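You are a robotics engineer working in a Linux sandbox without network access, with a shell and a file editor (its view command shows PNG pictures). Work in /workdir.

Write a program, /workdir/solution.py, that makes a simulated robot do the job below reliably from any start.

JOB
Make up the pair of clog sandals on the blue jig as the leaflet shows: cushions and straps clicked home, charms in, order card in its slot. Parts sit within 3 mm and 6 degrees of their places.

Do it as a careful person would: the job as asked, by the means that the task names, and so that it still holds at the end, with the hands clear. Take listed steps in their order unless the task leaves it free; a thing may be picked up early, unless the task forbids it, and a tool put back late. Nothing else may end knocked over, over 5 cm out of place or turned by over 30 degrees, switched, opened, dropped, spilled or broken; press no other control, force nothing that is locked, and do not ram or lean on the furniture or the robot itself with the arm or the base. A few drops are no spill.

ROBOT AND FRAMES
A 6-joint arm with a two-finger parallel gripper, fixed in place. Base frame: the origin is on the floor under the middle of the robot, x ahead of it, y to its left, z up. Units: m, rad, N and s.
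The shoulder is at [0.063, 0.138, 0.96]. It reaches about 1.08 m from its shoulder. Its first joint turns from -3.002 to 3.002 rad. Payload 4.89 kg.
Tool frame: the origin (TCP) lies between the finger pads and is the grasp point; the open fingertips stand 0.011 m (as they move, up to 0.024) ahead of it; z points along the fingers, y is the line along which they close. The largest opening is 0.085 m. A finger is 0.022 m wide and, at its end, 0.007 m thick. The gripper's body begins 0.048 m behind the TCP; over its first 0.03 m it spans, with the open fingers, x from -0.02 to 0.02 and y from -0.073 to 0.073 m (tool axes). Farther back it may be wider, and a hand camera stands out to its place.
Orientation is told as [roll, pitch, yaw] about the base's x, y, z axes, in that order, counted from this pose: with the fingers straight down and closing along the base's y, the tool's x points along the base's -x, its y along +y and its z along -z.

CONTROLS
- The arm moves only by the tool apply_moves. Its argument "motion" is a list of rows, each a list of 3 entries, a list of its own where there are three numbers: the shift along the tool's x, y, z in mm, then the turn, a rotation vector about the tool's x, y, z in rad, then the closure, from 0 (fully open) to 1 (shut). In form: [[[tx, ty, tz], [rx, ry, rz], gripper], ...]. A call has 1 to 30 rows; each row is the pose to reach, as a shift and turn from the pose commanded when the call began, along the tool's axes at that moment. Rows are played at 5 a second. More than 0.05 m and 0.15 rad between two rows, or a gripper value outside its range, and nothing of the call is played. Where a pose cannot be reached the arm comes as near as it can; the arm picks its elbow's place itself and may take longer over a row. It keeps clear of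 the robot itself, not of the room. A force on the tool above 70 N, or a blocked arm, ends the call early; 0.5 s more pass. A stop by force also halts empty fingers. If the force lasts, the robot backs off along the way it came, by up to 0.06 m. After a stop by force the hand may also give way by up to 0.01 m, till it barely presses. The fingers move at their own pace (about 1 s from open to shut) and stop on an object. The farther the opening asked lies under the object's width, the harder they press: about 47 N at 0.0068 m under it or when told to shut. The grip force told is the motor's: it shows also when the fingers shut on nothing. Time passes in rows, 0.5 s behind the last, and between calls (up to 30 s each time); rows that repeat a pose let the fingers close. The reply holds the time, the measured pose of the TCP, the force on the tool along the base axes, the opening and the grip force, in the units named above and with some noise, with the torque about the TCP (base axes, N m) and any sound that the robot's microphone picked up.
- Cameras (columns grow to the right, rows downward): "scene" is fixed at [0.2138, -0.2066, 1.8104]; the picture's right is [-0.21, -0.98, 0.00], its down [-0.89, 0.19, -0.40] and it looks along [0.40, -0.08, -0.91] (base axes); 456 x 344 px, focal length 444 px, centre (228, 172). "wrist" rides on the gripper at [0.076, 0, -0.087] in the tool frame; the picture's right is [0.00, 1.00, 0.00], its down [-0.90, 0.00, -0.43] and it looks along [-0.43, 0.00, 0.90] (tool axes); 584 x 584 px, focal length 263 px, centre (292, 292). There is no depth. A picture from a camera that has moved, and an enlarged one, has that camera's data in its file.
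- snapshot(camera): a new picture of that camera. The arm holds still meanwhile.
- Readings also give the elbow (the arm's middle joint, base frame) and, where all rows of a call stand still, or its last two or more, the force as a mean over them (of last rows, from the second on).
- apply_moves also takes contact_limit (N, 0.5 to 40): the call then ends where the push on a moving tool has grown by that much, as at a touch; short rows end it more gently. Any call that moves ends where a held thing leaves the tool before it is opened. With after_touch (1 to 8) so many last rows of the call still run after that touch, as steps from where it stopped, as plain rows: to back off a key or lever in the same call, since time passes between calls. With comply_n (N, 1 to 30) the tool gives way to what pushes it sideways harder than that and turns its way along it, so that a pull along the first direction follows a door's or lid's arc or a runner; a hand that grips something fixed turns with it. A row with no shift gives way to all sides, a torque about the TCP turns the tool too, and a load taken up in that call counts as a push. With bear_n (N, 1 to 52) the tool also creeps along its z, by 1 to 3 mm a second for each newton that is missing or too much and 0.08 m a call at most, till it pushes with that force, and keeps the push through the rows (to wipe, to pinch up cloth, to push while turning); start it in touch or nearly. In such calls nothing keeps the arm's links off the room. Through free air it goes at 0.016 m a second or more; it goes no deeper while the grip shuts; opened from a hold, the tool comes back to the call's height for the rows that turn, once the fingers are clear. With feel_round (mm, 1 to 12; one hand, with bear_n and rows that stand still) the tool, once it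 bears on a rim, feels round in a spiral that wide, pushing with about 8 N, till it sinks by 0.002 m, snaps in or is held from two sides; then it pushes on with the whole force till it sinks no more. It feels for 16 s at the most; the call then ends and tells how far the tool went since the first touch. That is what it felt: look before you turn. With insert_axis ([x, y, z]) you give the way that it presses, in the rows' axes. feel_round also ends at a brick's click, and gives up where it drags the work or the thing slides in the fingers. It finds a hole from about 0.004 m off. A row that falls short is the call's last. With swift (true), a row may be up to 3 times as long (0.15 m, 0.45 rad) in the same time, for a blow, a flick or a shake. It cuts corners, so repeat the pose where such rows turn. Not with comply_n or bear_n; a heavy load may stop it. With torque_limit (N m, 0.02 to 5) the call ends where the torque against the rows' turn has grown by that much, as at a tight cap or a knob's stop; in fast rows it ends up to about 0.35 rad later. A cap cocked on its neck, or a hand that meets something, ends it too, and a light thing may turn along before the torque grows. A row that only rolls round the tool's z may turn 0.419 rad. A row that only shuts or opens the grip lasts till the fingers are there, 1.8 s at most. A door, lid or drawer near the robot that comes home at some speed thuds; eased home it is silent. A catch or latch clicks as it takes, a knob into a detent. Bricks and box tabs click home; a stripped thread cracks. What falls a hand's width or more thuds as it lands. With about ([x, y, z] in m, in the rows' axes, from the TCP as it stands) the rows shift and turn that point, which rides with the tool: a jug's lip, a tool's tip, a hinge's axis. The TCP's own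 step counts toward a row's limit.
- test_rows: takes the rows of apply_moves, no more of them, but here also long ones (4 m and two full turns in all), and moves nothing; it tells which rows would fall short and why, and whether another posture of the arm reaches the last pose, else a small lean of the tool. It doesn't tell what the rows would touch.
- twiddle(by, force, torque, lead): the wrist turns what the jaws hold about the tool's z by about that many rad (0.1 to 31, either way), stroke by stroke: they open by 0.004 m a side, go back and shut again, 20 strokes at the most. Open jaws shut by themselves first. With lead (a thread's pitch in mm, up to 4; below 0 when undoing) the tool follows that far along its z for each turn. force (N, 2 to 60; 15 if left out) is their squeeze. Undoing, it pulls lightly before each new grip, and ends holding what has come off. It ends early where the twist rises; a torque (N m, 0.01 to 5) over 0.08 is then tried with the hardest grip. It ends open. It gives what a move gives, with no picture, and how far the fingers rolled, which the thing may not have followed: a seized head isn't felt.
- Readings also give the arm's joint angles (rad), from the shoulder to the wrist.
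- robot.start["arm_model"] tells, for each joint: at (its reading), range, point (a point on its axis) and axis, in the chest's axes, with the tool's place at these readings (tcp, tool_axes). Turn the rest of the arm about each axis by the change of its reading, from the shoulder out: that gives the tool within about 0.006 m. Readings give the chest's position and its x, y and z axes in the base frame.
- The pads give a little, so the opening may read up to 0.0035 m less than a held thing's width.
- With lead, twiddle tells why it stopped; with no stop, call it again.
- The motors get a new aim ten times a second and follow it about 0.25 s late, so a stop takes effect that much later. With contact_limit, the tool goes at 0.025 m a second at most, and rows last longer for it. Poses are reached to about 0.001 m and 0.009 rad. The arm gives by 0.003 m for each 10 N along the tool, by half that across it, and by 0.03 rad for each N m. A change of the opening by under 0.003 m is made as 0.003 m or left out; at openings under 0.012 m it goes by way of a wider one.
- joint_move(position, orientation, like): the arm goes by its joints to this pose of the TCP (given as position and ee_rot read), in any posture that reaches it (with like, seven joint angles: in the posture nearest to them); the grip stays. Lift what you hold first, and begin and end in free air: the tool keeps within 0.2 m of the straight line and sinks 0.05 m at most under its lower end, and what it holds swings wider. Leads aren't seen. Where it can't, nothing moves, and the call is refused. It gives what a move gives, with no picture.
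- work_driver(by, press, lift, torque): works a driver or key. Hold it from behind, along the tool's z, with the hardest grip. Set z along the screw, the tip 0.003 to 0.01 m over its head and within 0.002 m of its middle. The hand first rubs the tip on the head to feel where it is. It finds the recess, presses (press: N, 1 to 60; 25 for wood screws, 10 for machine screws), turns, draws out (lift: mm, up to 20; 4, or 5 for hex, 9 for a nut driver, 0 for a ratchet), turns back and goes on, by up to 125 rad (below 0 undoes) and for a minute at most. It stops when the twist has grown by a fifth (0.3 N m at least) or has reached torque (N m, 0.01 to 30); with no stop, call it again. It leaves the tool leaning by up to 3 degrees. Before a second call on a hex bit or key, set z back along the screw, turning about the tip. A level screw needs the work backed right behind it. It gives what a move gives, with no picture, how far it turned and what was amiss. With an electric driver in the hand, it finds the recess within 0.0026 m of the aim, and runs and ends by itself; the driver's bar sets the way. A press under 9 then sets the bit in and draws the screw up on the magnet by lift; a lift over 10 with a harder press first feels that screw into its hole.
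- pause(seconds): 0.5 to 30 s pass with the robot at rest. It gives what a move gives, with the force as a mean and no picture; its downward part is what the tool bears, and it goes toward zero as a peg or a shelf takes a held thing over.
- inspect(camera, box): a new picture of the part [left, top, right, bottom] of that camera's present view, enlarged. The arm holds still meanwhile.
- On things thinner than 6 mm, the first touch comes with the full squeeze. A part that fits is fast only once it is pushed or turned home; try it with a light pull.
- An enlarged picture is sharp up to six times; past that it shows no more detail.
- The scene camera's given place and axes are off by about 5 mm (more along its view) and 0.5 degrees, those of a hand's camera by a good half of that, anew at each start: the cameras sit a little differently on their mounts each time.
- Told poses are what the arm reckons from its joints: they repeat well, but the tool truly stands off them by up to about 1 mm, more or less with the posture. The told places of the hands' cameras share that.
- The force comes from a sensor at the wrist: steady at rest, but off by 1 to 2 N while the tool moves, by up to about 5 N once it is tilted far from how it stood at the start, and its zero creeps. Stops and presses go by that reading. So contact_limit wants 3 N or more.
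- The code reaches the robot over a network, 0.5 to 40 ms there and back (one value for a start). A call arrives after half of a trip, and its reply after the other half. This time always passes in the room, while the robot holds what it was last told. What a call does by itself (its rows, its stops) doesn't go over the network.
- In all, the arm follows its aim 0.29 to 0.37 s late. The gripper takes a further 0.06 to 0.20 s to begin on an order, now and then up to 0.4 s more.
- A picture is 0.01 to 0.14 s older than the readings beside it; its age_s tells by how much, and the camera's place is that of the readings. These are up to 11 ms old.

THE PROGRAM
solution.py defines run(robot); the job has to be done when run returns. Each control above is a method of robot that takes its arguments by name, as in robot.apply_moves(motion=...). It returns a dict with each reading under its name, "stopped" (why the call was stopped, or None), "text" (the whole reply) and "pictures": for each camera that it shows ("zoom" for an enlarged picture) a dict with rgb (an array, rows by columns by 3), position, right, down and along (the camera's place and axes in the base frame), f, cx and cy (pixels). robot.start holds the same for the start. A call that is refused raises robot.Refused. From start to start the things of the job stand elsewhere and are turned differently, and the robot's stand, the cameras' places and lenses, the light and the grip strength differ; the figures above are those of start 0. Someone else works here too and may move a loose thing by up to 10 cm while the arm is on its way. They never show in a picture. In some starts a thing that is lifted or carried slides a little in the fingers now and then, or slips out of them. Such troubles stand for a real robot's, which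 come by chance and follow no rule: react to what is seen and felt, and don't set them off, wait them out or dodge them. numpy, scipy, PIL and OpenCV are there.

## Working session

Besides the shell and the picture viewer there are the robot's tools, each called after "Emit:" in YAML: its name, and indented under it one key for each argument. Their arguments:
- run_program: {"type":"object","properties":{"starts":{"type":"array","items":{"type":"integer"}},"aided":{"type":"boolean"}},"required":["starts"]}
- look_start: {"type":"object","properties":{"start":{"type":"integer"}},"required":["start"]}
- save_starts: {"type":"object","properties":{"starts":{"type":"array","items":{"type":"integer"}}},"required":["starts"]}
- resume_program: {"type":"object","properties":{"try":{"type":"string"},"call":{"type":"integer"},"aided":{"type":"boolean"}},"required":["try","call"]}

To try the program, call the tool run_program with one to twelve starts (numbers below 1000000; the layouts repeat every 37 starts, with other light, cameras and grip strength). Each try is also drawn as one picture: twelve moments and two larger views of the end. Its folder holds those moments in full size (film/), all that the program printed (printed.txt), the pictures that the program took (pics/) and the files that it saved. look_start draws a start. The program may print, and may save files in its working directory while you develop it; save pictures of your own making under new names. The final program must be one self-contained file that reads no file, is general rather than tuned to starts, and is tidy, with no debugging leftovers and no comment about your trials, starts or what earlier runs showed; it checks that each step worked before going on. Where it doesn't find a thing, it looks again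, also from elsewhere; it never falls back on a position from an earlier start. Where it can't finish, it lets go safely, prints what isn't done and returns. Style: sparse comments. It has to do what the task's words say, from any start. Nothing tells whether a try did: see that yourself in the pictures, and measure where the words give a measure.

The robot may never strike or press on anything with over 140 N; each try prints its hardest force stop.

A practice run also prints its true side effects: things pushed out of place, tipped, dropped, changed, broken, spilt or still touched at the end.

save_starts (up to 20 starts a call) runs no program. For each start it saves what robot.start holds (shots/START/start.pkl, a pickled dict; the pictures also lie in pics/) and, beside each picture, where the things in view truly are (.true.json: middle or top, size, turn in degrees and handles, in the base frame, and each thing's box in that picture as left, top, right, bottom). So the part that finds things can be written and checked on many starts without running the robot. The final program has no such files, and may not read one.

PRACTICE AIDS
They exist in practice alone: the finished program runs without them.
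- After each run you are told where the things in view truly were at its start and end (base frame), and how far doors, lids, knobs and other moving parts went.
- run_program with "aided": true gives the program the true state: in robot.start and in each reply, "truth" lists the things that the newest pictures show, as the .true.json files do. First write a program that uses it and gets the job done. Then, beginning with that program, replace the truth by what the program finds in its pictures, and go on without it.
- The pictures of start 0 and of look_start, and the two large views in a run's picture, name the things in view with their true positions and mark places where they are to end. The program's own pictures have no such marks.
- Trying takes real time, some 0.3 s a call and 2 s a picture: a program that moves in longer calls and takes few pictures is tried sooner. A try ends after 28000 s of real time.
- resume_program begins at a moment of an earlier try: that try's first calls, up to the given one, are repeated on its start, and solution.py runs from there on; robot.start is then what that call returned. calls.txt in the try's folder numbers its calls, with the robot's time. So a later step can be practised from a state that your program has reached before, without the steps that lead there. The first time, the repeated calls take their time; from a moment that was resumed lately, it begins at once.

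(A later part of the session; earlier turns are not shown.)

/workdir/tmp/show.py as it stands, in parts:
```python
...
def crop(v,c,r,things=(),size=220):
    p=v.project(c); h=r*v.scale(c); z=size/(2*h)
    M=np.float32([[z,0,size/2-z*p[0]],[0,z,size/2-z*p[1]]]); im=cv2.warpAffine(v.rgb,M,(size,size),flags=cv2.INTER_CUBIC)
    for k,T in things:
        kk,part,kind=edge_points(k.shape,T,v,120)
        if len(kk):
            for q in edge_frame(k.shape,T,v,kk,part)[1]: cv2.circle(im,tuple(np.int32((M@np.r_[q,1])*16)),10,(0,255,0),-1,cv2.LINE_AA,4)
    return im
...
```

```bash
cd /workdir && cat dev/models.py dev/parts.py dev/bench.py
```

```text
from geom import *

BLACK, BROWN, TAN, CREAM, RED, LEATHER, WHITE, YELLOW, GOLD, STEEL, KHAKI, SHADE, BLUE, PINE, OAK, GREY, FLOOR, OTHER = range(18)

HEEL_SIDE = np.array([(-29.2, 7.2), (-27.3, 11.6), (-24.2, 15.7), (-20.2, 19.1), (-15.1, 22.1), (-9.1, 24.8),
                      (-2, 26.4), (4, 27.0), (29.3, 27.7)])
CUSHION_SIDE = np.array([(25.2, 3.5), (24.2, 8.8), (22.2, 13.3), (19.2, 16.8), (14.2, 19.6), (7, 20.9)])
# Along the right sole: x, the two sides' y, top and bottom.
SOLE_SECTIONS = np.array([
    (-30.3, -2.3, 2.3, 40, 24), (-28, -10.4, 10.4, 40, 24), (-24, -15.6, 15.6, 40, 24), (-18, -20, 20, 40, 24),
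    (-10, -23.8, 23.8, 40, 24), (0, -26, 26, 40, 24), (15, -27.3, 27, 40, 24), (30, -29.1, 27.3, 39.6, 24),
    (45, -30.3, 25.9, 38.1, 23), (60, -31.7, 23.6, 33.1, 17.2), (75, -33.4, 23.4, 26.8, 9.4),
    (90, -35.2, 26.3, 22.4, 3.2), (105, -36.3, 30.6, 22, 0), (120, -37.5, 36.2, 22, 0), (135, -37.9, 39.8, 22, 0),
    (150, -36.3, 40, 22, 0), (165, -32.7, 39.2, 22, 0), (178, -27.2, 36.8, 22, 0), (189, -20.3, 33.1, 22, 0),
    (197, -13, 27.8, 22, 1), (203, -4.3, 22.8, 22, 2), (206.6, 3.6, 15.6, 22, 2)])
TOE_SLOTS, INSTEP_SLOTS = (160.8, 3.5, 10.5), (112.7, -3.3, 8.5)
TOE_ARCH = [(22, 39.4), (28.8, 39.1), (35.4, 36.9), (39.7, 32.3), (41, 26.7), (40.2, 21.4), (37.7, 16.6),
            (34.2, 12.2), (29.2, 8.8)]
INSTEP_ARCH = [(22, 49.4), (28.6, 49.1), (35.1, 46.5), (39.6, 40.7), (41, 33.5), (40.3, 26.6), (38.3, 20.3),
               (35.1, 14.6), (29.8, 9.4)]
TABLE, JIG_TOP, POCKET_X, POCKET_Y, CARD_X = -9.0, 15.0, -98.5, 56.3, 135.0
CARD_RACK = pose([147, -200, 3])


def mirrored(side):
    return np.r_[side * [1, -1], side[::-1]]


def tip_shape():
    shape = Shape().loft([level(mirrored(HEEL_SIDE), z) for z in (0, 8)], BLACK)
    for x in (-12, 12):
        shape.lathe([(3, 8), (3, 43.3), (1.8, 45)], x, n=14, paint=STEEL)
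    return shape.done()


def heel_shape():
    shape = Shape().loft([level(mirrored(HEEL_SIDE), z) for z in (0, 16)], BROWN)
    for x in (-12, 12):
        shape.mark(level(circle(3.52, x), 16)).mark(level(circle(3.52, x), 0), -EZ)
    return shape.done()


def sole_shape(side):
    shape = Shape().loft([[(x, -side * a, low), (x, -side * b, low), (x, -side * b, top), (x, -side * a, top)]
                          for x, a, b, top, low in SOLE_SECTIONS], TAN)
    for x in (-12, 12):
        shape.mark(level(circle(3.4, x), 40))
    for x, y, half in (TOE_SLOTS, INSTEP_SLOTS):
        for y in (-side * y - 28, -side * y + 28):
            shape.mark(level(rectangle(x - half, x + half, y - 2.2, y + 2.2), 22))
    return shape.done()


def cushion_shape(stretch=(1, 1)):
    outline = mirrored(np.r_[CUSHION_SIDE, CUSHION_SIDE[::-1] * [-1, 1]]) * stretch
    shape = Shape().loft([level(outline, z) for z in (0, 7.3)], SHADE)
    return shape.loft([level(outline * k, z) for k, z in ((0.995, 7.3), (0.96, 8.4), (0.9, 9))], CREAM).done()


def strap_shape(arch, half, tab, holes, paint):
    arch = np.array(arch)
    path = np.r_[arch[::-1] * [-1, 1], arch]
    steps = unit(np.diff(path, axis=0))
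    inward = unit(np.r_[steps[:1], steps] + np.r_[steps, steps[-1:]])[:, ::-1] * [1, -1]
    shape = Shape().loft([[(-half, *o), (half, *o), (half, *i), (-half, *i)]
                          for o, i in zip(path, path + 3.05 * inward)], paint)
    for y in (-28, 28):
        shape.box(-tab, tab, y - 1.6, y + 1.6, 0, 10.6, BLACK)
    for y in holes:
        shape.mark(level(circle(2.97, 0, y), arch[0, 1])).mark(level(circle(2.97, 0, y), arch[0, 1] - 3), -EZ)
    return shape.done()


def stem(shape):
    return shape.lathe([(1.6, 0), (2.6, 1.5), (2.6, 8)], n=14, paint=GOLD).done()


def daisy_shape():
    petals = circle(1, n=48) * np.tile([10.8, 10.58, 10.1, 9.38, 10.1, 10.58], 8)[:, None]
    shape = Shape().loft([level(petals * k, z) for k, z in ((1, 8.4), (1, 15.27), (0.869, 16.73))], WHITE)
    return stem(shape.lathe([(4.44, 16.73), (4.02, 18.62), (2.22, 19.53)], n=16, paint=YELLOW))


def stud_shape():
    return stem(Shape().lathe([(9.02, 8), (9.02, 16.1), (6.97, 19.55), (3, 21.1)], n=28, paint=GOLD))


def card_shape():
    return Shape().box(-0.8, 0.8, -25, 25, 0, 45, KHAKI).done()


def jig_shape(pockets):
    shape = Shape().loft([level(rectangle(i - 149.7, 149.7 - i, i - 119.7, 119.7 - i), z)
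                          for i, z in ((0.4, 0), (0, 0.4), (0, 14.3), (0.4, 14.7))], BLUE)
    shape.box(CARD_X - 10.8, CARD_X + 10.8, -31.9, 31.9, 14.7, 28.7, BLUE)
    shape.mark(level(rectangle(CARD_X - 1.4, CARD_X + 1.4, -25.7, 25.7), 28.7))
    shape.mark(level([(25.5, 66.4), (54.7, 66.4), (54.7, 59.9), (30.6, 59.9), (30.6, 44.2), (25.5, 44.2)], 14.7))
    shape.mark(level([(36, -50.3), (25.5, -50.3), (25.5, -44), (54.7, -44), (54.7, -58)], 14.7), closed=False)
    x0, x1 = POCKET_X - 30.1, POCKET_X + 30.1
    for y in (-POCKET_Y, POCKET_Y) if pockets else ():
        for bar in ((x0 - 3.8, x1 + 3.8, y - 32.8, y - 29), (x0 - 3.8, x1 + 3.8, y + 29, y + 32.8),
                    (x0 - 3.8, x0, y - 29, y + 29), (x1, x1 + 3.8, y - 29, y + 29)):
            shape.box(*bar, 14.7, 18.8, BLUE)
    return shape.done()


def bench_shapes():
    """The table, the board and what stands fixed on them, in the jig's frame; last comes the neighbours' place."""
    boxes = [(-209.5, 590, -1100, 475, -30, TABLE, GREY), (-179.5, 179.5, -439.7, 439.7, TABLE, 0, PINE),
             (135, 159, -230, -170, 0, 13.8, OAK)]
    for side in (-1, 1):
        boxes.append((8.4, 161.8, side * 410 - 13.7, side * 410 + 13.7, 0, 13.8, OAK))
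        boxes.append((-125, -111, side * 200 - 20, side * 200 + 20, 0, 24, OAK))
    boxes += [(x - 15, x + 15, y - 15, y + 15, TABLE, 16, OTHER) for x in (121, 184, 247) for y in (-528, -592, -656)]
    return [Shape().box(*box).done() for box in boxes]


def leaflet_shape():
    shape = Shape().loft([[(0, y, TABLE), (0, y, -3), (150, y, 258), (240, y, TABLE)] for y in (-210.5, 210.5)], OTHER)
    face = spin(EY, -60)
    for y in (-201, -100.5, 0, 100.5, 201):
        shape.mark(apply(face, [(7, y, 0), (270, y, 0)]) - 3 * EZ, face[:3, 2], closed=False)
    for x in (7, 95, 183, 270):
        shape.mark(apply(face, [(x, -201, 0), (x, 201, 0)]) - 3 * EZ, face[:3, 2], closed=False)
    return shape.done()
from models import *


def leaning(axis, degrees, count):
    """Directions at that angle from the axis, evenly round it."""
    across = unit(np.cross(axis, [0.0, 1.0, 0.0] if abs(axis[1]) < 0.9 else EX))
    return [turn(axis * 2 * np.pi * i / count) @ turn(across * np.radians(degrees)) @ axis for i in range(count)]


def tipped(R, up):
    """R turned the shortest way so that its own direction `up` points up."""
    axis = np.cross(R @ up, EZ)
    return turn(unit(axis if np.linalg.norm(axis) > 1e-6 else EX) * np.radians(angle(R @ up, EZ))) @ R


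class Kind:
    """A kind of part: its shape, the paints that betray it, and the ways up in which it can lie on a flat top."""

    def __init__(self, name, shape, count, paints, ups, lean=0):
        self.name, self.shape, self.count, self.paints, self.ups = name, shape, count, paints, unit(ups)
        low, high = shape.vertices.min(0), shape.vertices.max(0)
        self.middle, self.size = (low + high) / 2, np.linalg.norm(high - low)
        self.small, self.large = bool(self.size < 40), bool(self.size > 150)
        self.dust = shape.dust(2 if self.small else 6 if self.large else 3)
        self.telling = (YELLOW, GOLD) if self.small else paints[:1]
        self.least = 8 if self.small else 2000 if self.large else 60
        self.reaches = (2.5, 1.5, 1) if self.small else (12, 8, 5, 3, 2, 1.2) if self.large else (5, 3, 2, 1.2)
        yaws = 12 if self.small else 90 if self.large else 30
        ups = list(self.ups) + (leaning(self.ups[0], lean, 4) if lean else [])
        self.lies = [turn(EZ * 2 * np.pi * i / yaws) @ tipped(np.eye(3), up) for up in ups for i in range(yaws)]

    def stances(self, R):
        """The ways of lying on a flat top that come near this orientation."""
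        ups = self.ups
        if self.small:
            ups = ups @ turn(-EZ * np.arctan2(R[2, 1], R[2, 0]))
        elif self.name.endswith('strap'):
            ups = np.r_[ups, [-EX]]
        return [tipped(R, up) for up in ups if angle(R @ up, EZ) < 38]


def charm_ups(*tilts):
    return [turn(EY * np.radians(tilt)) @ EZ for tilt in tilts]


TIP = Kind('heel tip', tip_shape(), 2, (BLACK, STEEL), [EZ, -EX, (0, 1, -0.65), (0, -1, -0.65)], 15)
HEEL = Kind('heel', heel_shape(), 2, (BROWN,), [EZ, -EX, EY], 15)
LEFT_SOLE = Kind('left sole', sole_shape(1), 1, (TAN,), [EZ])
RIGHT_SOLE = Kind('right sole', sole_shape(-1), 1, (TAN,), [EZ])
CUSHION = Kind('cushion', cushion_shape(), 2, (CREAM,), [EZ], 20)
TOE_STRAP = Kind('toe strap', strap_shape(TOE_ARCH, 15, 9.7, (-13.5, 13.5), RED), 2, (RED, BLACK), [EX, EZ, -EZ], 18)
INSTEP_STRAP = Kind('instep strap', strap_shape(INSTEP_ARCH, 12, 7.65, (0,), LEATHER), 2, (LEATHER, BLACK), [EX, EZ, -EZ], 18)
DAISY = Kind('daisy', daisy_shape(), 4, (WHITE, YELLOW, GOLD), charm_ups(0, 43, 90, 160, 180))
STUD = Kind('stud', stud_shape(), 2, (GOLD,), charm_ups(0, 48, 90, 160, 180))
CARD = Kind('order card', card_shape(), 1, (KHAKI,), [EX])
JIG_KIND = Kind('jig', jig_shape(True), 1, (BLUE,), [EZ])
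KINDS = [LEFT_SOLE, RIGHT_SOLE, TOE_STRAP, TIP, CUSHION, HEEL, INSTEP_STRAP, CARD, DAISY, STUD]
from survey import *

HOME = pose([0, 0, 260], DOWNWARD)
NEAR_SIDES = [(x, side * y) for side in (1, -1) for x, y in ((-90, 240), (-90, 410), (120, 410), (120, 240))[::side]]
ELSEWHERE = [(100, 0), (-110, 0), (-80, -560), (150, -560), (300, -360), (300, 360)]


class Bench:
    """Gets about over the bench and keeps track of what lies on it."""

    def __init__(self, robot):
        self.hand, self.scene, self.space = Hand(robot), Scene(), None
        self.dice = np.random.default_rng(0)

    def map_room(self, *without):
        self.space = Space(self.scene, self.hand.arm, [thing for thing in self.scene.loose if thing not in without])

    def raised(self, T, height):
        """The nearest pose in reach at that height or above."""
        T = pose(np.r_[T[:2, 3], max(T[2, 3], height)], T[:3, :3])
        ways = [unit((goal - T[:3, 3]) * [1, 1, 0]) for goal in (self.hand.arm.shoulder, HOME[:3, 3])]
        poses = np.array([pose(distance * way) @ T for distance in range(0, 121, 8) for way in ways])
        return poses[self.hand.arm.links(poses, 0.8)[0].argmax()]

    def route(self, A, B, widths, load):
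        hand = self.hand
        for height in range(60, 421, 20):
            up, over = self.raised(A, height), self.raised(B, height)
            middle = hand.sweep(up, over)
            if self.space.path_clear([up] + middle, widths, load, 8):
                rise = hand.line(up, start=A) if np.linalg.norm(offset(A, up)) > 1 else []
                fall = hand.line(B, start=over) if np.linalg.norm(offset(B, over)) > 1 else []
                return rise + middle + fall
        return None

    def travel(self, T, width=None, load=None):
        """Go to T through free air."""
        hand = self.hand
        widths = (hand.width, hand.width if width is None else width)
        path = self.route(hand.aim, T, widths, load)
        if path is None:
            home = hand.arm.with_roll(HOME[:3, 3], -EZ, hand.arm.roll(hand.aim) / 2 + hand.arm.roll(T) / 2)
            legs = self.route(hand.aim, home, widths, load), self.route(home, T, widths, load)
            if None in legs:
                raise Trouble('there is no free way')
            path = legs[0] + legs[1]
        check(hand.play(path + [T] * 3, width))
        hand.aim = hand.T

    def gaze(self, point, radius, distance, slants, earlier=(), must=None, hidden_by=None, face=None):
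        """A picture of that spot from a free place, as far round as may be from the earlier ones."""
        hand, poses, sights = self.hand, [], []
        for off in np.radians(slants):
            for around in np.radians(np.arange(0, 360, 30) if off else [0]):
                axis = turn(EZ * around) @ EY
                sight = turn(axis * off) @ -EZ
                for share in (0.35, 0.7, 1.0) if off else (0,):
                    for yaw in np.radians(np.arange(0, 360, 30)):
                        R = turn(axis * off * share) @ turn(EZ * yaw) @ DOWNWARD
                        poses.append(pose(point - distance * sight - R @ hand.mount[:3, 3], R))
                        sights.append((*sight, off))
        poses, sights = np.array(poses), np.array(sights)
        q = np.einsum('ni,nij->nj', sights[:, :3], (poses @ hand.mount)[:, :3, :3])
        across, down = np.degrees(np.arctan2(q[:, 0], q[:, 2])), np.degrees(np.arctan2(q[:, 1], q[:, 2]))
        half = np.degrees(np.arctan((must or radius) / distance))
        cost = np.abs(down + 17) / 40 + np.abs(across) / 40 + np.abs(sights[:, 3] - np.radians(slants[0])) * 5
        cost += 0.5 * np.max([down + half - 8, half - down - 47, np.abs(across) + half - 47, 0 * down], 0)
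        cost += np.abs(hand.arm.roll(poses) - hand.arm.roll(hand.aim)) / 3
        cost += np.linalg.norm(poses[:, :3, 3] - hand.aim[:3, 3], axis=1) / 600
        for view in earlier:
            apart = np.degrees(np.arccos(np.clip(sights[:, :3] @ unit(point - view.T[:3, 3]), -1, 1)))
            cost += np.maximum(65 - apart, 0) / 12
        if hidden_by is not None:
            rays = point - sights[:, None, :3] * np.arange(3, 120, 3)[:, None]
            cost += 3 * (rays[..., 2] < height_at(hidden_by, rays)).any(1)
        if face is not None:
            cost += 3 * (np.abs(sights[:, :3] @ face) < 0.3)
        cost[self.space.clearance(poses, 0, FULL_OPEN, 20) <= 20] = np.inf
        if np.isinf(cost.min()):
            raise Trouble('there is no place to look from')
        self.travel(poses[cost.argmin()], FULL_OPEN)
        return self.scene.weigh(hand.look(point + np.r_[level(circle(radius, n=8), 0), [EZ * min(radius, 45)]], 3))

    def get_bearings(self):
        """Find the jig, the camera's true mount and the leaflet; the jig gives the work frame."""
        hand, scene = self.hand, self.scene
        for enough in (0.85, 0.8, 0.7):
            jig = find_jig(hand)
            if jig is not None:
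                hand.set_frame(jig)
                jig, quality = calibrate(hand)
                hand.set_frame(jig)
                log('jig', inv(hand.base), quality, 'mount', inv(MOUNT) @ hand.mount, 'zero', hand.arm.zero * 300)  #dbg
                if quality > enough:
                    break
        else:
            raise Trouble('the jig was not found')
        for y in (0, 60, -60):
            T = pose([0, y, 300], turn(-EY * 0.8) @ DOWNWARD)
            check(hand.play(hand.sweep(hand.aim, T) + [T]))
            leaflet = find_leaflet(hand.look())
            if leaflet is not None:
                scene.fix(LEAFLET, leaflet)
                break
        else:
            raise Trouble('the leaflet was not found')
        T = pose([76, 0, 290], DOWNWARD)
        check(hand.play(hand.sweep(hand.aim, T) + [T]))
        scene.learn_light([hand.look()])
        self.map_room()

    def survey(self, spots):
        views = [self.gaze(np.array([x, y, 0.0]), 200, 390, (0, 10, 20, 30, 40), must=150) for x, y in spots]
        self.scene.review(views)
        self.map_room()
        keep('survey', views, self.scene.loose)  #dbg
        log('missing', [(k.name, self.scene.missing(k)) for k in KINDS if self.scene.missing(k)], 'least', min([(round(t.score, 2), t.kind.name) for t in self.scene.loose] or [0]))  #dbg

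    def look_round(self, point, radius=140):
        views = []
        for _ in range(2):
            views.append(self.gaze(np.r_[point[:2], 0], radius + 40, 2.7 * radius, (15, 25, 35), views, radius))
        self.scene.review(views)
        self.map_room()
        keep('round', views, self.scene.loose)  #dbg
        log('missing', [(k.name, self.scene.missing(k)) for k in KINDS if self.scene.missing(k)])  #dbg

    def seek(self, *spots):
        """Look for what is missing: round these spots, all over the bench and closely on the jig, each time from other places."""
        def astray(points):
            return np.array(points)[..., :2] + self.dice.uniform(-25, 25, 2)

        looks = [(self.look_round, astray(spot), 75) for spot in spots]
        looks += [(self.survey, astray(tour)) for tour in (ELSEWHERE, NEAR_SIDES)]
        looks += [(self.look_round, astray([x, 0]), 90) for x in (70, -70)]
        for look, *where in looks:
            if any(map(self.scene.missing, KINDS)):
                look(*where)

    def close_ups(self, thing):
        kind, views = thing.kind, []
        self.map_room(thing)
        hidden_by = self.space.heights
        self.map_room()
        distance, slants = (330, (20, 30, 40)) if kind.large else (165, (45, 35, 25, 12)) if kind.small else (195, (33, 43, 23, 10))
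        radius, face = kind.size / 2 + (15 if kind.large else 28), thing.T[:3, 0] if kind is CARD else None
        for _ in range(3 if kind.small else 2):
            views.append(self.gaze(thing.middle, radius, distance, slants, views, kind.size / 2, hidden_by, face))
        return views

    def examine(self, thing):
        """Look closely at a loose part and put its pose right."""
        scene, kind = self.scene, thing.kind
        views = self.close_ups(thing)
        scene.loose.remove(thing)
        seats = [T for other, T in scene.seats + CARD_RACKS
                 if other is kind and np.linalg.norm(apply(T, kind.middle) - thing.middle) < kind.size / 3]
        found = max((scene.settle(kind, T, views) for T in [thing.T] + seats), key=lambda t: t.score)
        if kind.small or found.score < SURE:
            for view in views[:2]:
                other = scene.identify(kind, view, view.project(thing.middle), 8 * view.scale(thing.middle), views)
                found = max(found, other, key=lambda t: t.score)
        if found.score < SURE - 0.05:
            found = max(scene.either_way(found, views), scene.tumbled(kind, thing.middle, views), key=lambda t: t.score)
        if kind is CARD and found.T[2, 2] < 0.95:
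            found.T = heading_up(found.T, views)
        keep('examine', views, [found])  #dbg
        log('examined', kind.name, found.score, found.T, 'tilt', angle(found.T[:3, 2], EZ), 'moved', found.middle - thing.middle)  #dbg
        thing.score = found.score
        if found.score < thing.needs:
            scene.phantoms.append(thing)
            raise Trouble(f'the {kind.name} is not where it was seen')
        thing.T = found.T
        scene.loose.append(thing)

    def free_spots(self, kind):
        """Up to three roomy places on the board, the nearer the better."""
        heights, shoulder, spots = self.space.heights, self.hand.arm.shoulder, []
        flat = cv2.distanceTransform(np.uint8(np.abs(heights) < 0.5), cv2.DIST_L2, 3)
        free = cv2.distanceTransform(np.uint8(heights < 0.5), cv2.DIST_L2, 3)
        x, y = np.indices(heights.shape) + MAP_CORNER[:, None, None]
        score = np.minimum(np.minimum(free, 75), flat + 67 - kind.size / 2) - 0.03 * np.hypot(x - shoulder[0], y - shoulder[1])
        score[flat < min(kind.size / 2, 60) + 5] = -np.inf
        while len(spots) < 3 and np.isfinite(score.max()):
            i = np.unravel_index(score.argmax(), score.shape)
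            spots.append(np.array([x[i], y[i], 0]))
            score[np.hypot(x - x[i], y - y[i]) < 90] = -np.inf
        return spots

    def stages(self, kind, T):
        """Ways to set a part down on the board, grouped by stance, the handiest stance first."""
        tilt, spots = angle(T[:3, 2], EZ), self.free_spots(kind)
        if kind.small:
            ups = np.array(charm_ups(45, 82, tilt)[:3 if tilt > 120 else 2 if tilt > 60 else 1])
            ups = ups @ turn(EZ * np.arctan2(T[2, 1], T[2, 0])).T
        else:
            ups = [EZ] + [EX, -EX] * int(tilt > 150) + [R[2] for R in kind.stances(T[:3, :3]) if R[2, 2] < 0.9]
        for up in ups:
            places = []
            for spot in spots:
                for yaw in range(0, 360, 30):
                    R = turn(EZ * np.radians(yaw)) @ tipped(np.eye(3), up)
                    place = self.scene.rest(kind, pose(spot - R @ kind.middle, R))
                    if np.abs(height_at(self.space.roomy, apply(place, kind.dust))).max() < 0.5:
                        places.append(place)
            yield places
```

```bash
cd /workdir && cat > tmp/around.py <<'E'
import glob,os,sys
from PIL import Image, ImageDraw
W=230; before,after=4,4
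rows=[]
for spec in sys.argv[1:]:
    run,call=spec.split(':'); call=int(call)
    calls=[l.split() for l in open(f'runs/{run}/calls.txt') if l[0].isdigit()]
    insp=[int(c[0]) for c in calls if c[3]=='inspect']
    fs=sorted(glob.glob(f'runs/{run}/pics/*_zoom.png'), key=lambda f:int(os.path.basename(f).split('_')[0]))
    assert len(fs)==len(insp),(len(fs),len(insp))
    k=sum(i<call for i in insp)
    rows.append([(f'{run[-2:]} c{insp[j]}'+(' AFTER' if j>=k else ''),fs[j]) for j in range(k-before,min(k+after,len(fs)))])
    print(spec,' '.join(c[0]+c[3][0] for c in calls if call-16<=int(c[0])<=call+4))
sheet=Image.new('RGB',(W*(before+after),W*len(rows)))
for r,row in enumerate(rows):
    for i,(n,f) in enumerate(row):
        im=Image.open(f).convert('RGB'); im.thumbnail((W,W))
        ImageDraw.Draw(im).text((3,3),n,fill=(255,0,0))
        sheet.paste(im,(i*W,r*W))
sheet.save('tmp/a.png')
E
python3 tmp/around.py 037_start28:489 037_start30:202 037_start30:219 037_start30:344 037_start31:482 037_start32:477 && cp tmp/a.png tmp/b.png && python3 tmp/around.py 037_start32:595 037_start35:165 037_start35:541 037_start36:254 037_start36:481
```

```text
037_start28:489 473a 474i 475a 476a 477a 478a 479i 480a 481i 482a 483i 484a 485i 486a 487a 488i 489p 490a 491a 492i 493a
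037_start30:202 186i 187i 188a 189a 190a 191a 192a 193a 194a 195a 196a 197i 198a 199i 200a 201i 202p 203a 204a 205i 206a
037_start30:219 203a 204a 205i 206a 207i 208a 209i 210a 211i 212a 213i 214i 215a 216i 217a 218i 219p 220a 221a 222i 223a
037_start30:344 328a 329a 330a 331a 332a 333i 334a 335i 336a 337i 338a 339i 340a 341a 342a 343a 344p 345a 346a 347i 348a
037_start31:482 466a 467i 468a 469i 470a 471i 472a 473i 474a 475i 476a 477i 478a 479a 480a 481a 482p 483a 484a 485i 486a
037_start32:477 461i 462a 463i 464a 465i 466a 467i 468a 469a 470i 471a 472i 473a 474a 475a 476a 477p 478a 479a 480i 481a
037_start32:595 579a 580a 581a 582i 583a 584i 585a 586i 587a 588i 589a 590i 591a 592a 593a 594a 595p 596a 597a 598i 599a
037_start35:165 149a 150i 151a 152a 153a 154a 155a 156i 157a 158i 159a 160i 161a 162i 163a 164i 165p 166a 167a 168i 169a
037_start35:541 525i 526a 527i 528a 529i 530a 531i 532a 533i 534a 535a 536i 537a 538a 539a 540a 541p 542a 543a 544i 545a
037_start36:254 238a 239a 240a 241a 242a 243a 244a 245a 246a 247a 248a 249i 250a 251i 252a 253i 254p 255a 256a 257i 258a
037_start36:481 465a 466i 467a 468i 469a 470i 471a 472a 473i 474a 475a 476i 477a 478a 479a 480a 481p 482a 483a 484i 485a
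```

View /workdir/tmp/b.png

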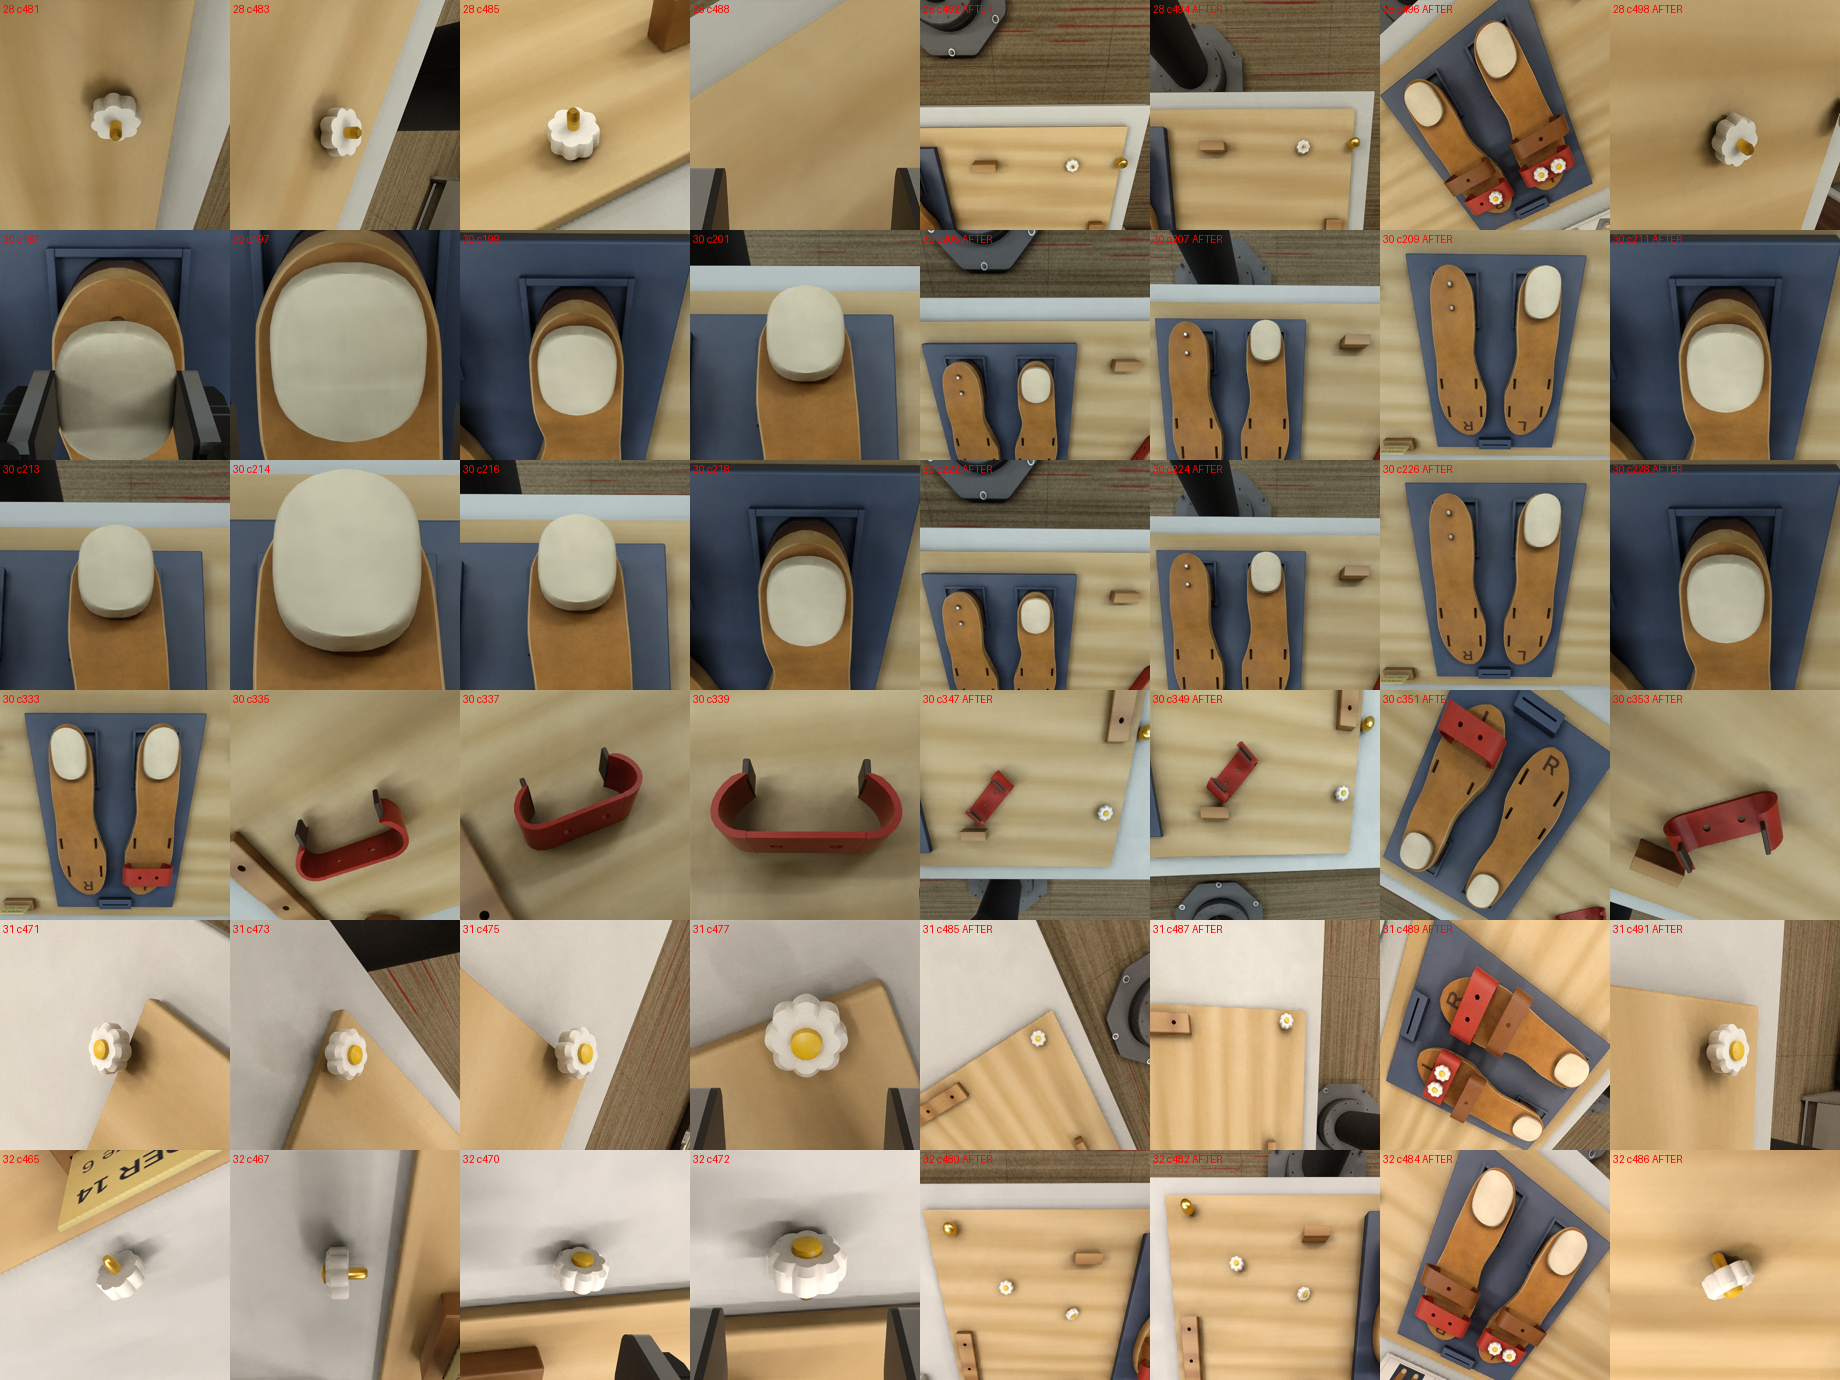

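View /workdir/tmp/a.png

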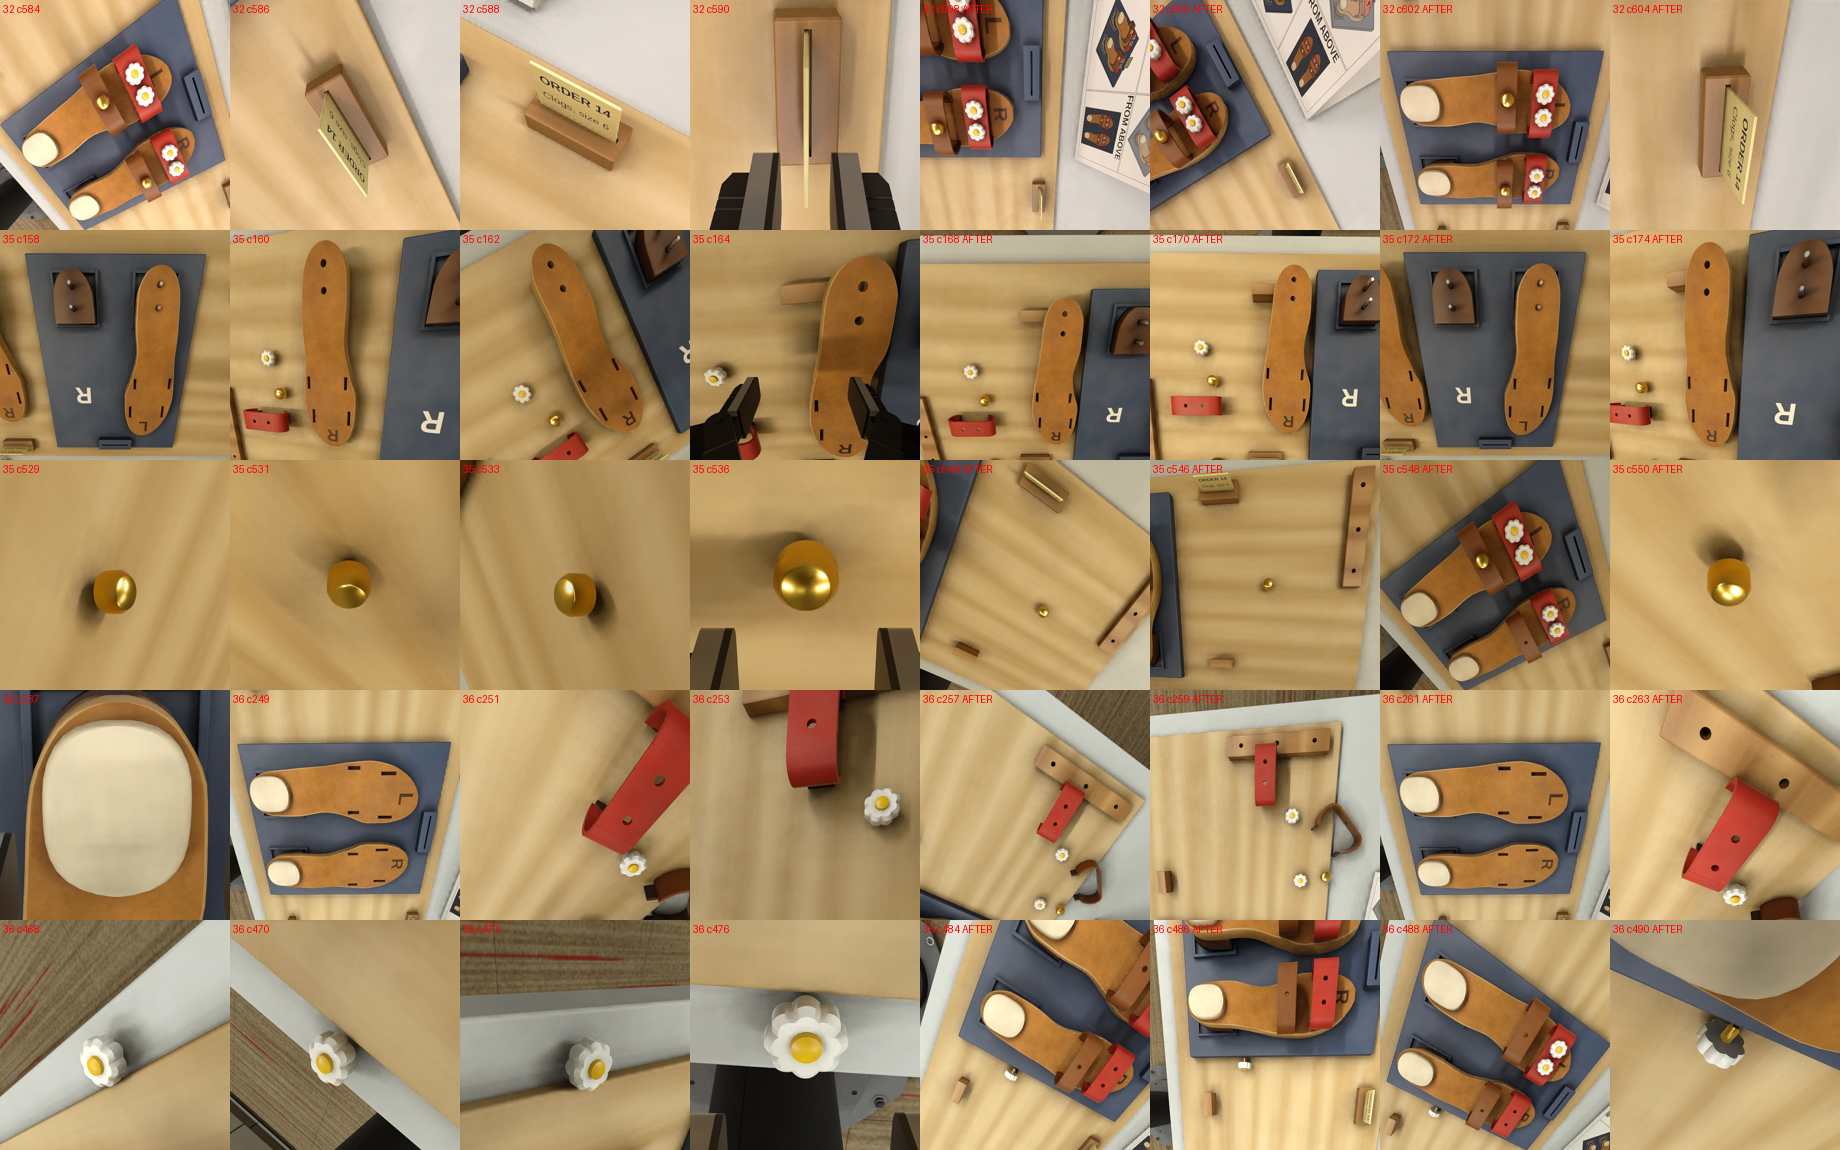

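```bash
cd /workdir && cat > tmp/measure.py <<'E'
import numpy as np
ends={
28:((386,-605),"T 394 -252 785 -45;H 393 -252 779 -45;L 457 -314 783 -45;D 497 -376 817;D 516 -358 817;S 477 -328 827;H 315 -331 779 -45;R 378 -393 783 -45;D 441 -432 817;D 422 -451 817;S 393 -412 827;K 519 -455 787 -135;C 315 -331 808 135;C 394 -252 808 135;O 506 -367 795 -45;O 431 -442 795 -45"),
29:((492,-570),"T 421 -296 785 -45;H 499 -217 779 -45;L 562 -279 783 -45;D 528 -417 817;D 621 -322 817;S 582 -293 827;R 484 -358 783 -45;D 547 -398 817;D 602 -342 817;S 499 -377 827;K 626 -421 787 -135;C 500 -216 808 -45;C 421 -296 808 -45;O 611 -332 795 136;O 538 -407 795 -45;I 582 -293 800 -45"),
30:((457,-534),"H 464 -181 779 -45;L 527 -242 783 -45;D 586 -286 817;D 567 -306 817;S 547 -257 827;T 385 -260 785 -45;R 448 -322 783 -45;D 511 -362 817;D 492 -381 817;S 463 -342 827;K 590 -385 787 -135;C 465 -181 808 -44;C 386 -261 808 -45;O 576 -295 795 -45;O 501 -371 795 -45;I 547 -257 800 -44"),
31:((492,-570),"T 501 -215 785 -46;H 501 -216 779 -46;L 562 -278 783 -46;D 621 -323 817;D 547 -396 817;S 582 -293 827;H 421 -295 779 -45;R 484 -356 783 -45;D 602 -342 817;D 528 -415 817;S 499 -377 827;K 626 -421 787 -135;C 501 -215 808 135;C 421 -295 808 -45;O 611 -332 795 -45;O 537 -405 795 135"),
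32:((457,-676),"T 465 -322 785 -45;H 464 -321 779 -45;L 527 -385 783 -45;D 586 -428 817;D 568 -447 817;S 547 -399 827;T 386 -402 785 -45;H 385 -402 779 -45;R 448 -464 783 -45;D 492 -522 817;D 511 -504 817;S 463 -484 827;K 590 -528 787 -135;C 465 -322 808 135;C 386 -402 808 135;O 577 -438 795 -45"),
33:((457,-534),"H 465 -180 779 -45;L 527 -242 783 -45;D 567 -305 817;D 586 -286 817;S 547 -257 827;H 386 -260 779 -45;R 448 -322 783 -45;D 511 -362 817;D 492 -381 817;S 462 -342 827;K 590 -384 787 -135;C 465 -180 808 -45;C 386 -260 808 134;O 501 -371 795 -45;O 576 -296 795 135;I 547 -257 800 -45"),
34:((457,-534),"T 465 -181 785 -45;H 465 -181 779 -45;L 528 -243 783 -45;D 568 -306 817;D 587 -287 817;S 547 -258 827;T 386 -260 785 -45;H 386 -261 779 -45;R 448 -322 783 -45;D 492 -380 817;D 512 -362 817;S 463 -342 827;C 465 -181 808 -45;C 386 -260 808 -48;O 502 -371 795 -45"),
35:((421,-570),"H 429 -217 779 -45;L 492 -277 783 -45;D 455 -416 817;D 551 -321 817;S 512 -292 827;T 350 -295 785 -45;H 350 -296 779 -45;R 412 -358 783 -45;D 475 -397 817;D 532 -340 817;S 427 -378 827;K 554 -420 787 -135;C 429 -216 808 134;C 350 -295 808 135;O 542 -330 795 -46;O 465 -407 795 135"),
36:((563,-499),"T 571 -144 785 -45;H 571 -144 779 -45;L 633 -206 783 -45;D 673 -268 817;D 692 -250 817;S 653 -221 827;H 491 -224 779 -44;R 554 -286 783 -45;D 617 -326 817;D 598 -344 817;S 569 -306 827;K 697 -351 787 -135;C 571 -145 808 135;C 492 -225 808 -45;O 682 -260 795 134;O 608 -335 795 -45")}
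c=np.sqrt(.5); R=np.array([[c,c],[-c,c]])
two=lambda x,y:[(x,y),(x,-y)]
seat=dict(T=two(-98.5,56.3),H=two(-98.5,56.3),C=two(-98.5,56.3),L=[(-10.3,55.25)],R=[(-10.3,-55.25)],O=two(62.3,52.8),I=two(14.2,59.6),S=two(14.2,59.6),D=two(62.3,66.3)+two(62.3,39.3),K=[(135,0)])
for s,(card,text) in ends.items():
    jig=np.array(card)-R@[147,-200]; worst=(0,''); turn=0
    for item in text.split(';'):
        k,*v=item.split(); v=list(map(float,v)); p=R.T@(np.array(v[:2])-jig)
        worst=max(worst,(min(np.linalg.norm(p-q) for q in seat[k]),k))
        if len(v)>3: turn=max(turn,abs((v[3]+45+45)%90-45))
    print(s,'worst %.1f mm (%s), %d deg'%(*worst,turn))
E
python3 tmp/measure.py
python3 - <<'E'
from PIL import Image, ImageDraw
import glob
ds=['runs/036_start27']+sorted(glob.glob('runs/037_start*'))
sheet=Image.new('RGB',(400*5,400*2))
for i,d in enumerate(ds):
    im=Image.open(d+'/film.png').convert('RGB').crop((760,600,1160,1000))
    ImageDraw.Draw(im).text((3,3),d[-2:],fill=(255,0,0))
    sheet.paste(im,((i%5)*400,(i//5)*400))
sheet.save('/workdir/tmp/a.png')
E
grep -nE "open\(|pickle|truth|#dbg|import " solution.py; grep -n "#" solution.py; cmp solution.py runs/037_start36/solution.py && echo same
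```

```text
28 worst 2.0 mm (D), 0 deg
29 worst 2.1 mm (O), 1 deg
30 worst 2.4 mm (C), 1 deg
31 worst 1.6 mm (S), 1 deg
32 worst 1.9 mm (K), 0 deg
33 worst 1.6 mm (R), 1 deg
34 worst 2.4 mm (H), 3 deg
35 worst 2.5 mm (O), 1 deg
36 worst 2.2 mm (K), 1 deg
7:from contextlib import suppress
8:from copy import copy
9:from functools import cache
11:import cv2
12:import numpy as np
13:from scipy.optimize import least_squares, linprog
14:from scipy.spatial.transform import Rotation
290:# Along the right sole: x, the two sides' y, top and bottom.
570:# For each paint, against the board: mean brightness, redness and yellowness (as logarithms), their spreads,
571:# and how redness follows brightness and yellowness follows both.
2049:            # The arm yields slantwise; giving way to the sideways force keeps the jig from being dragged.
same
```

View /workdir/tmp/a.png

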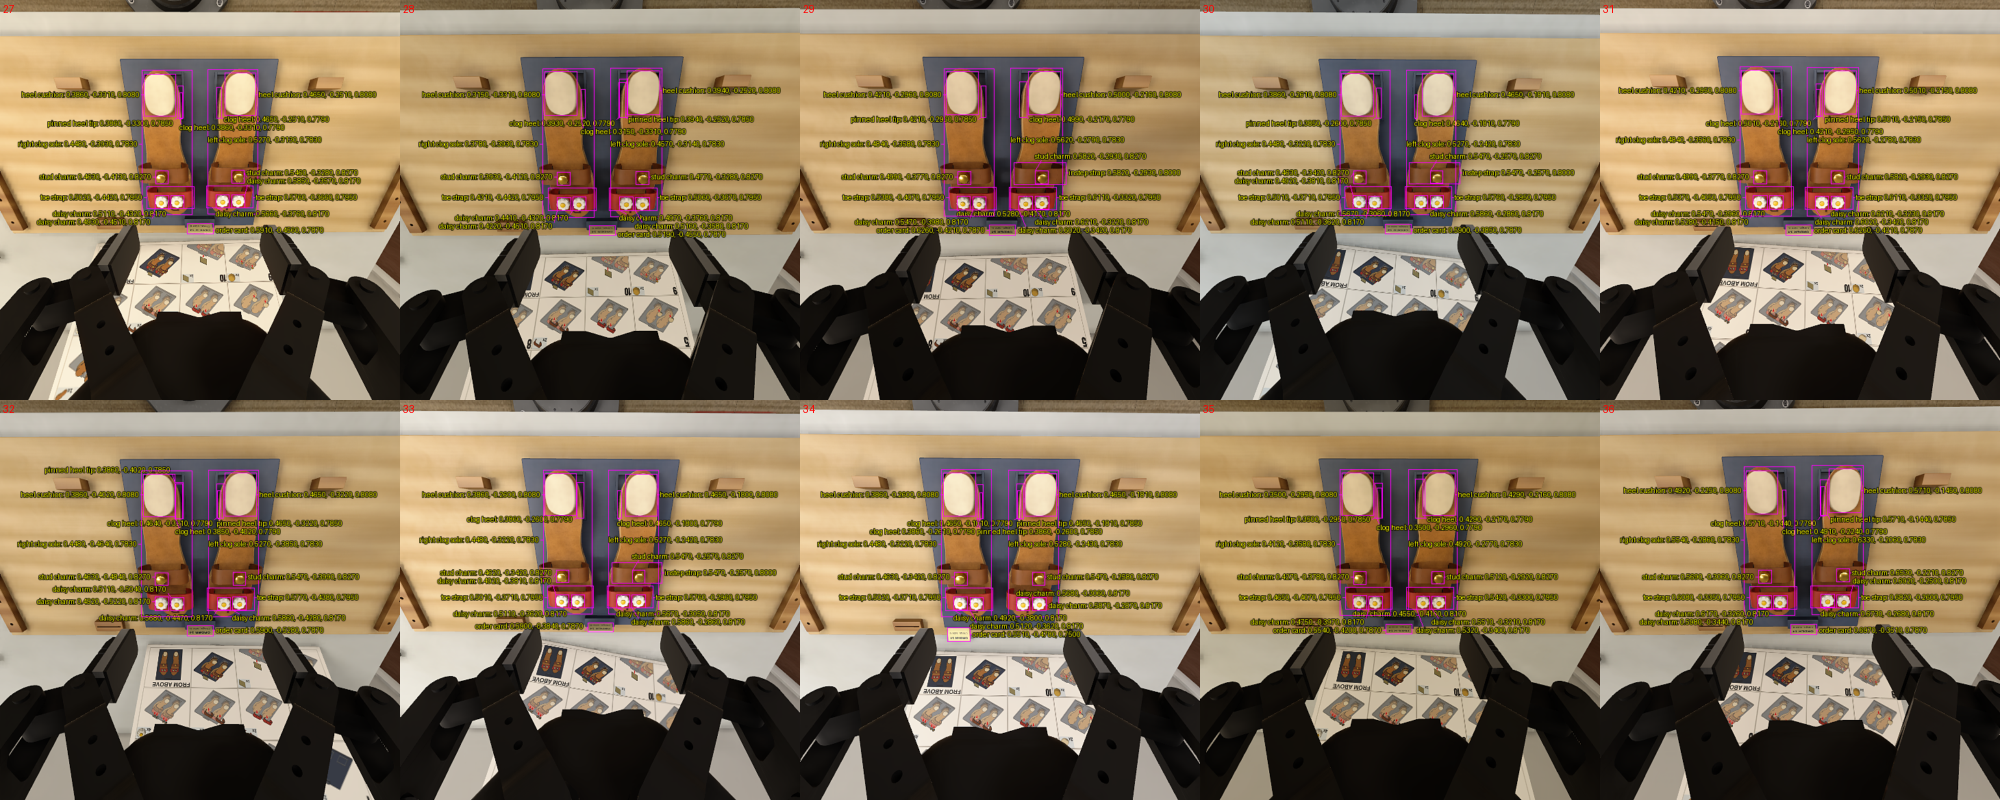

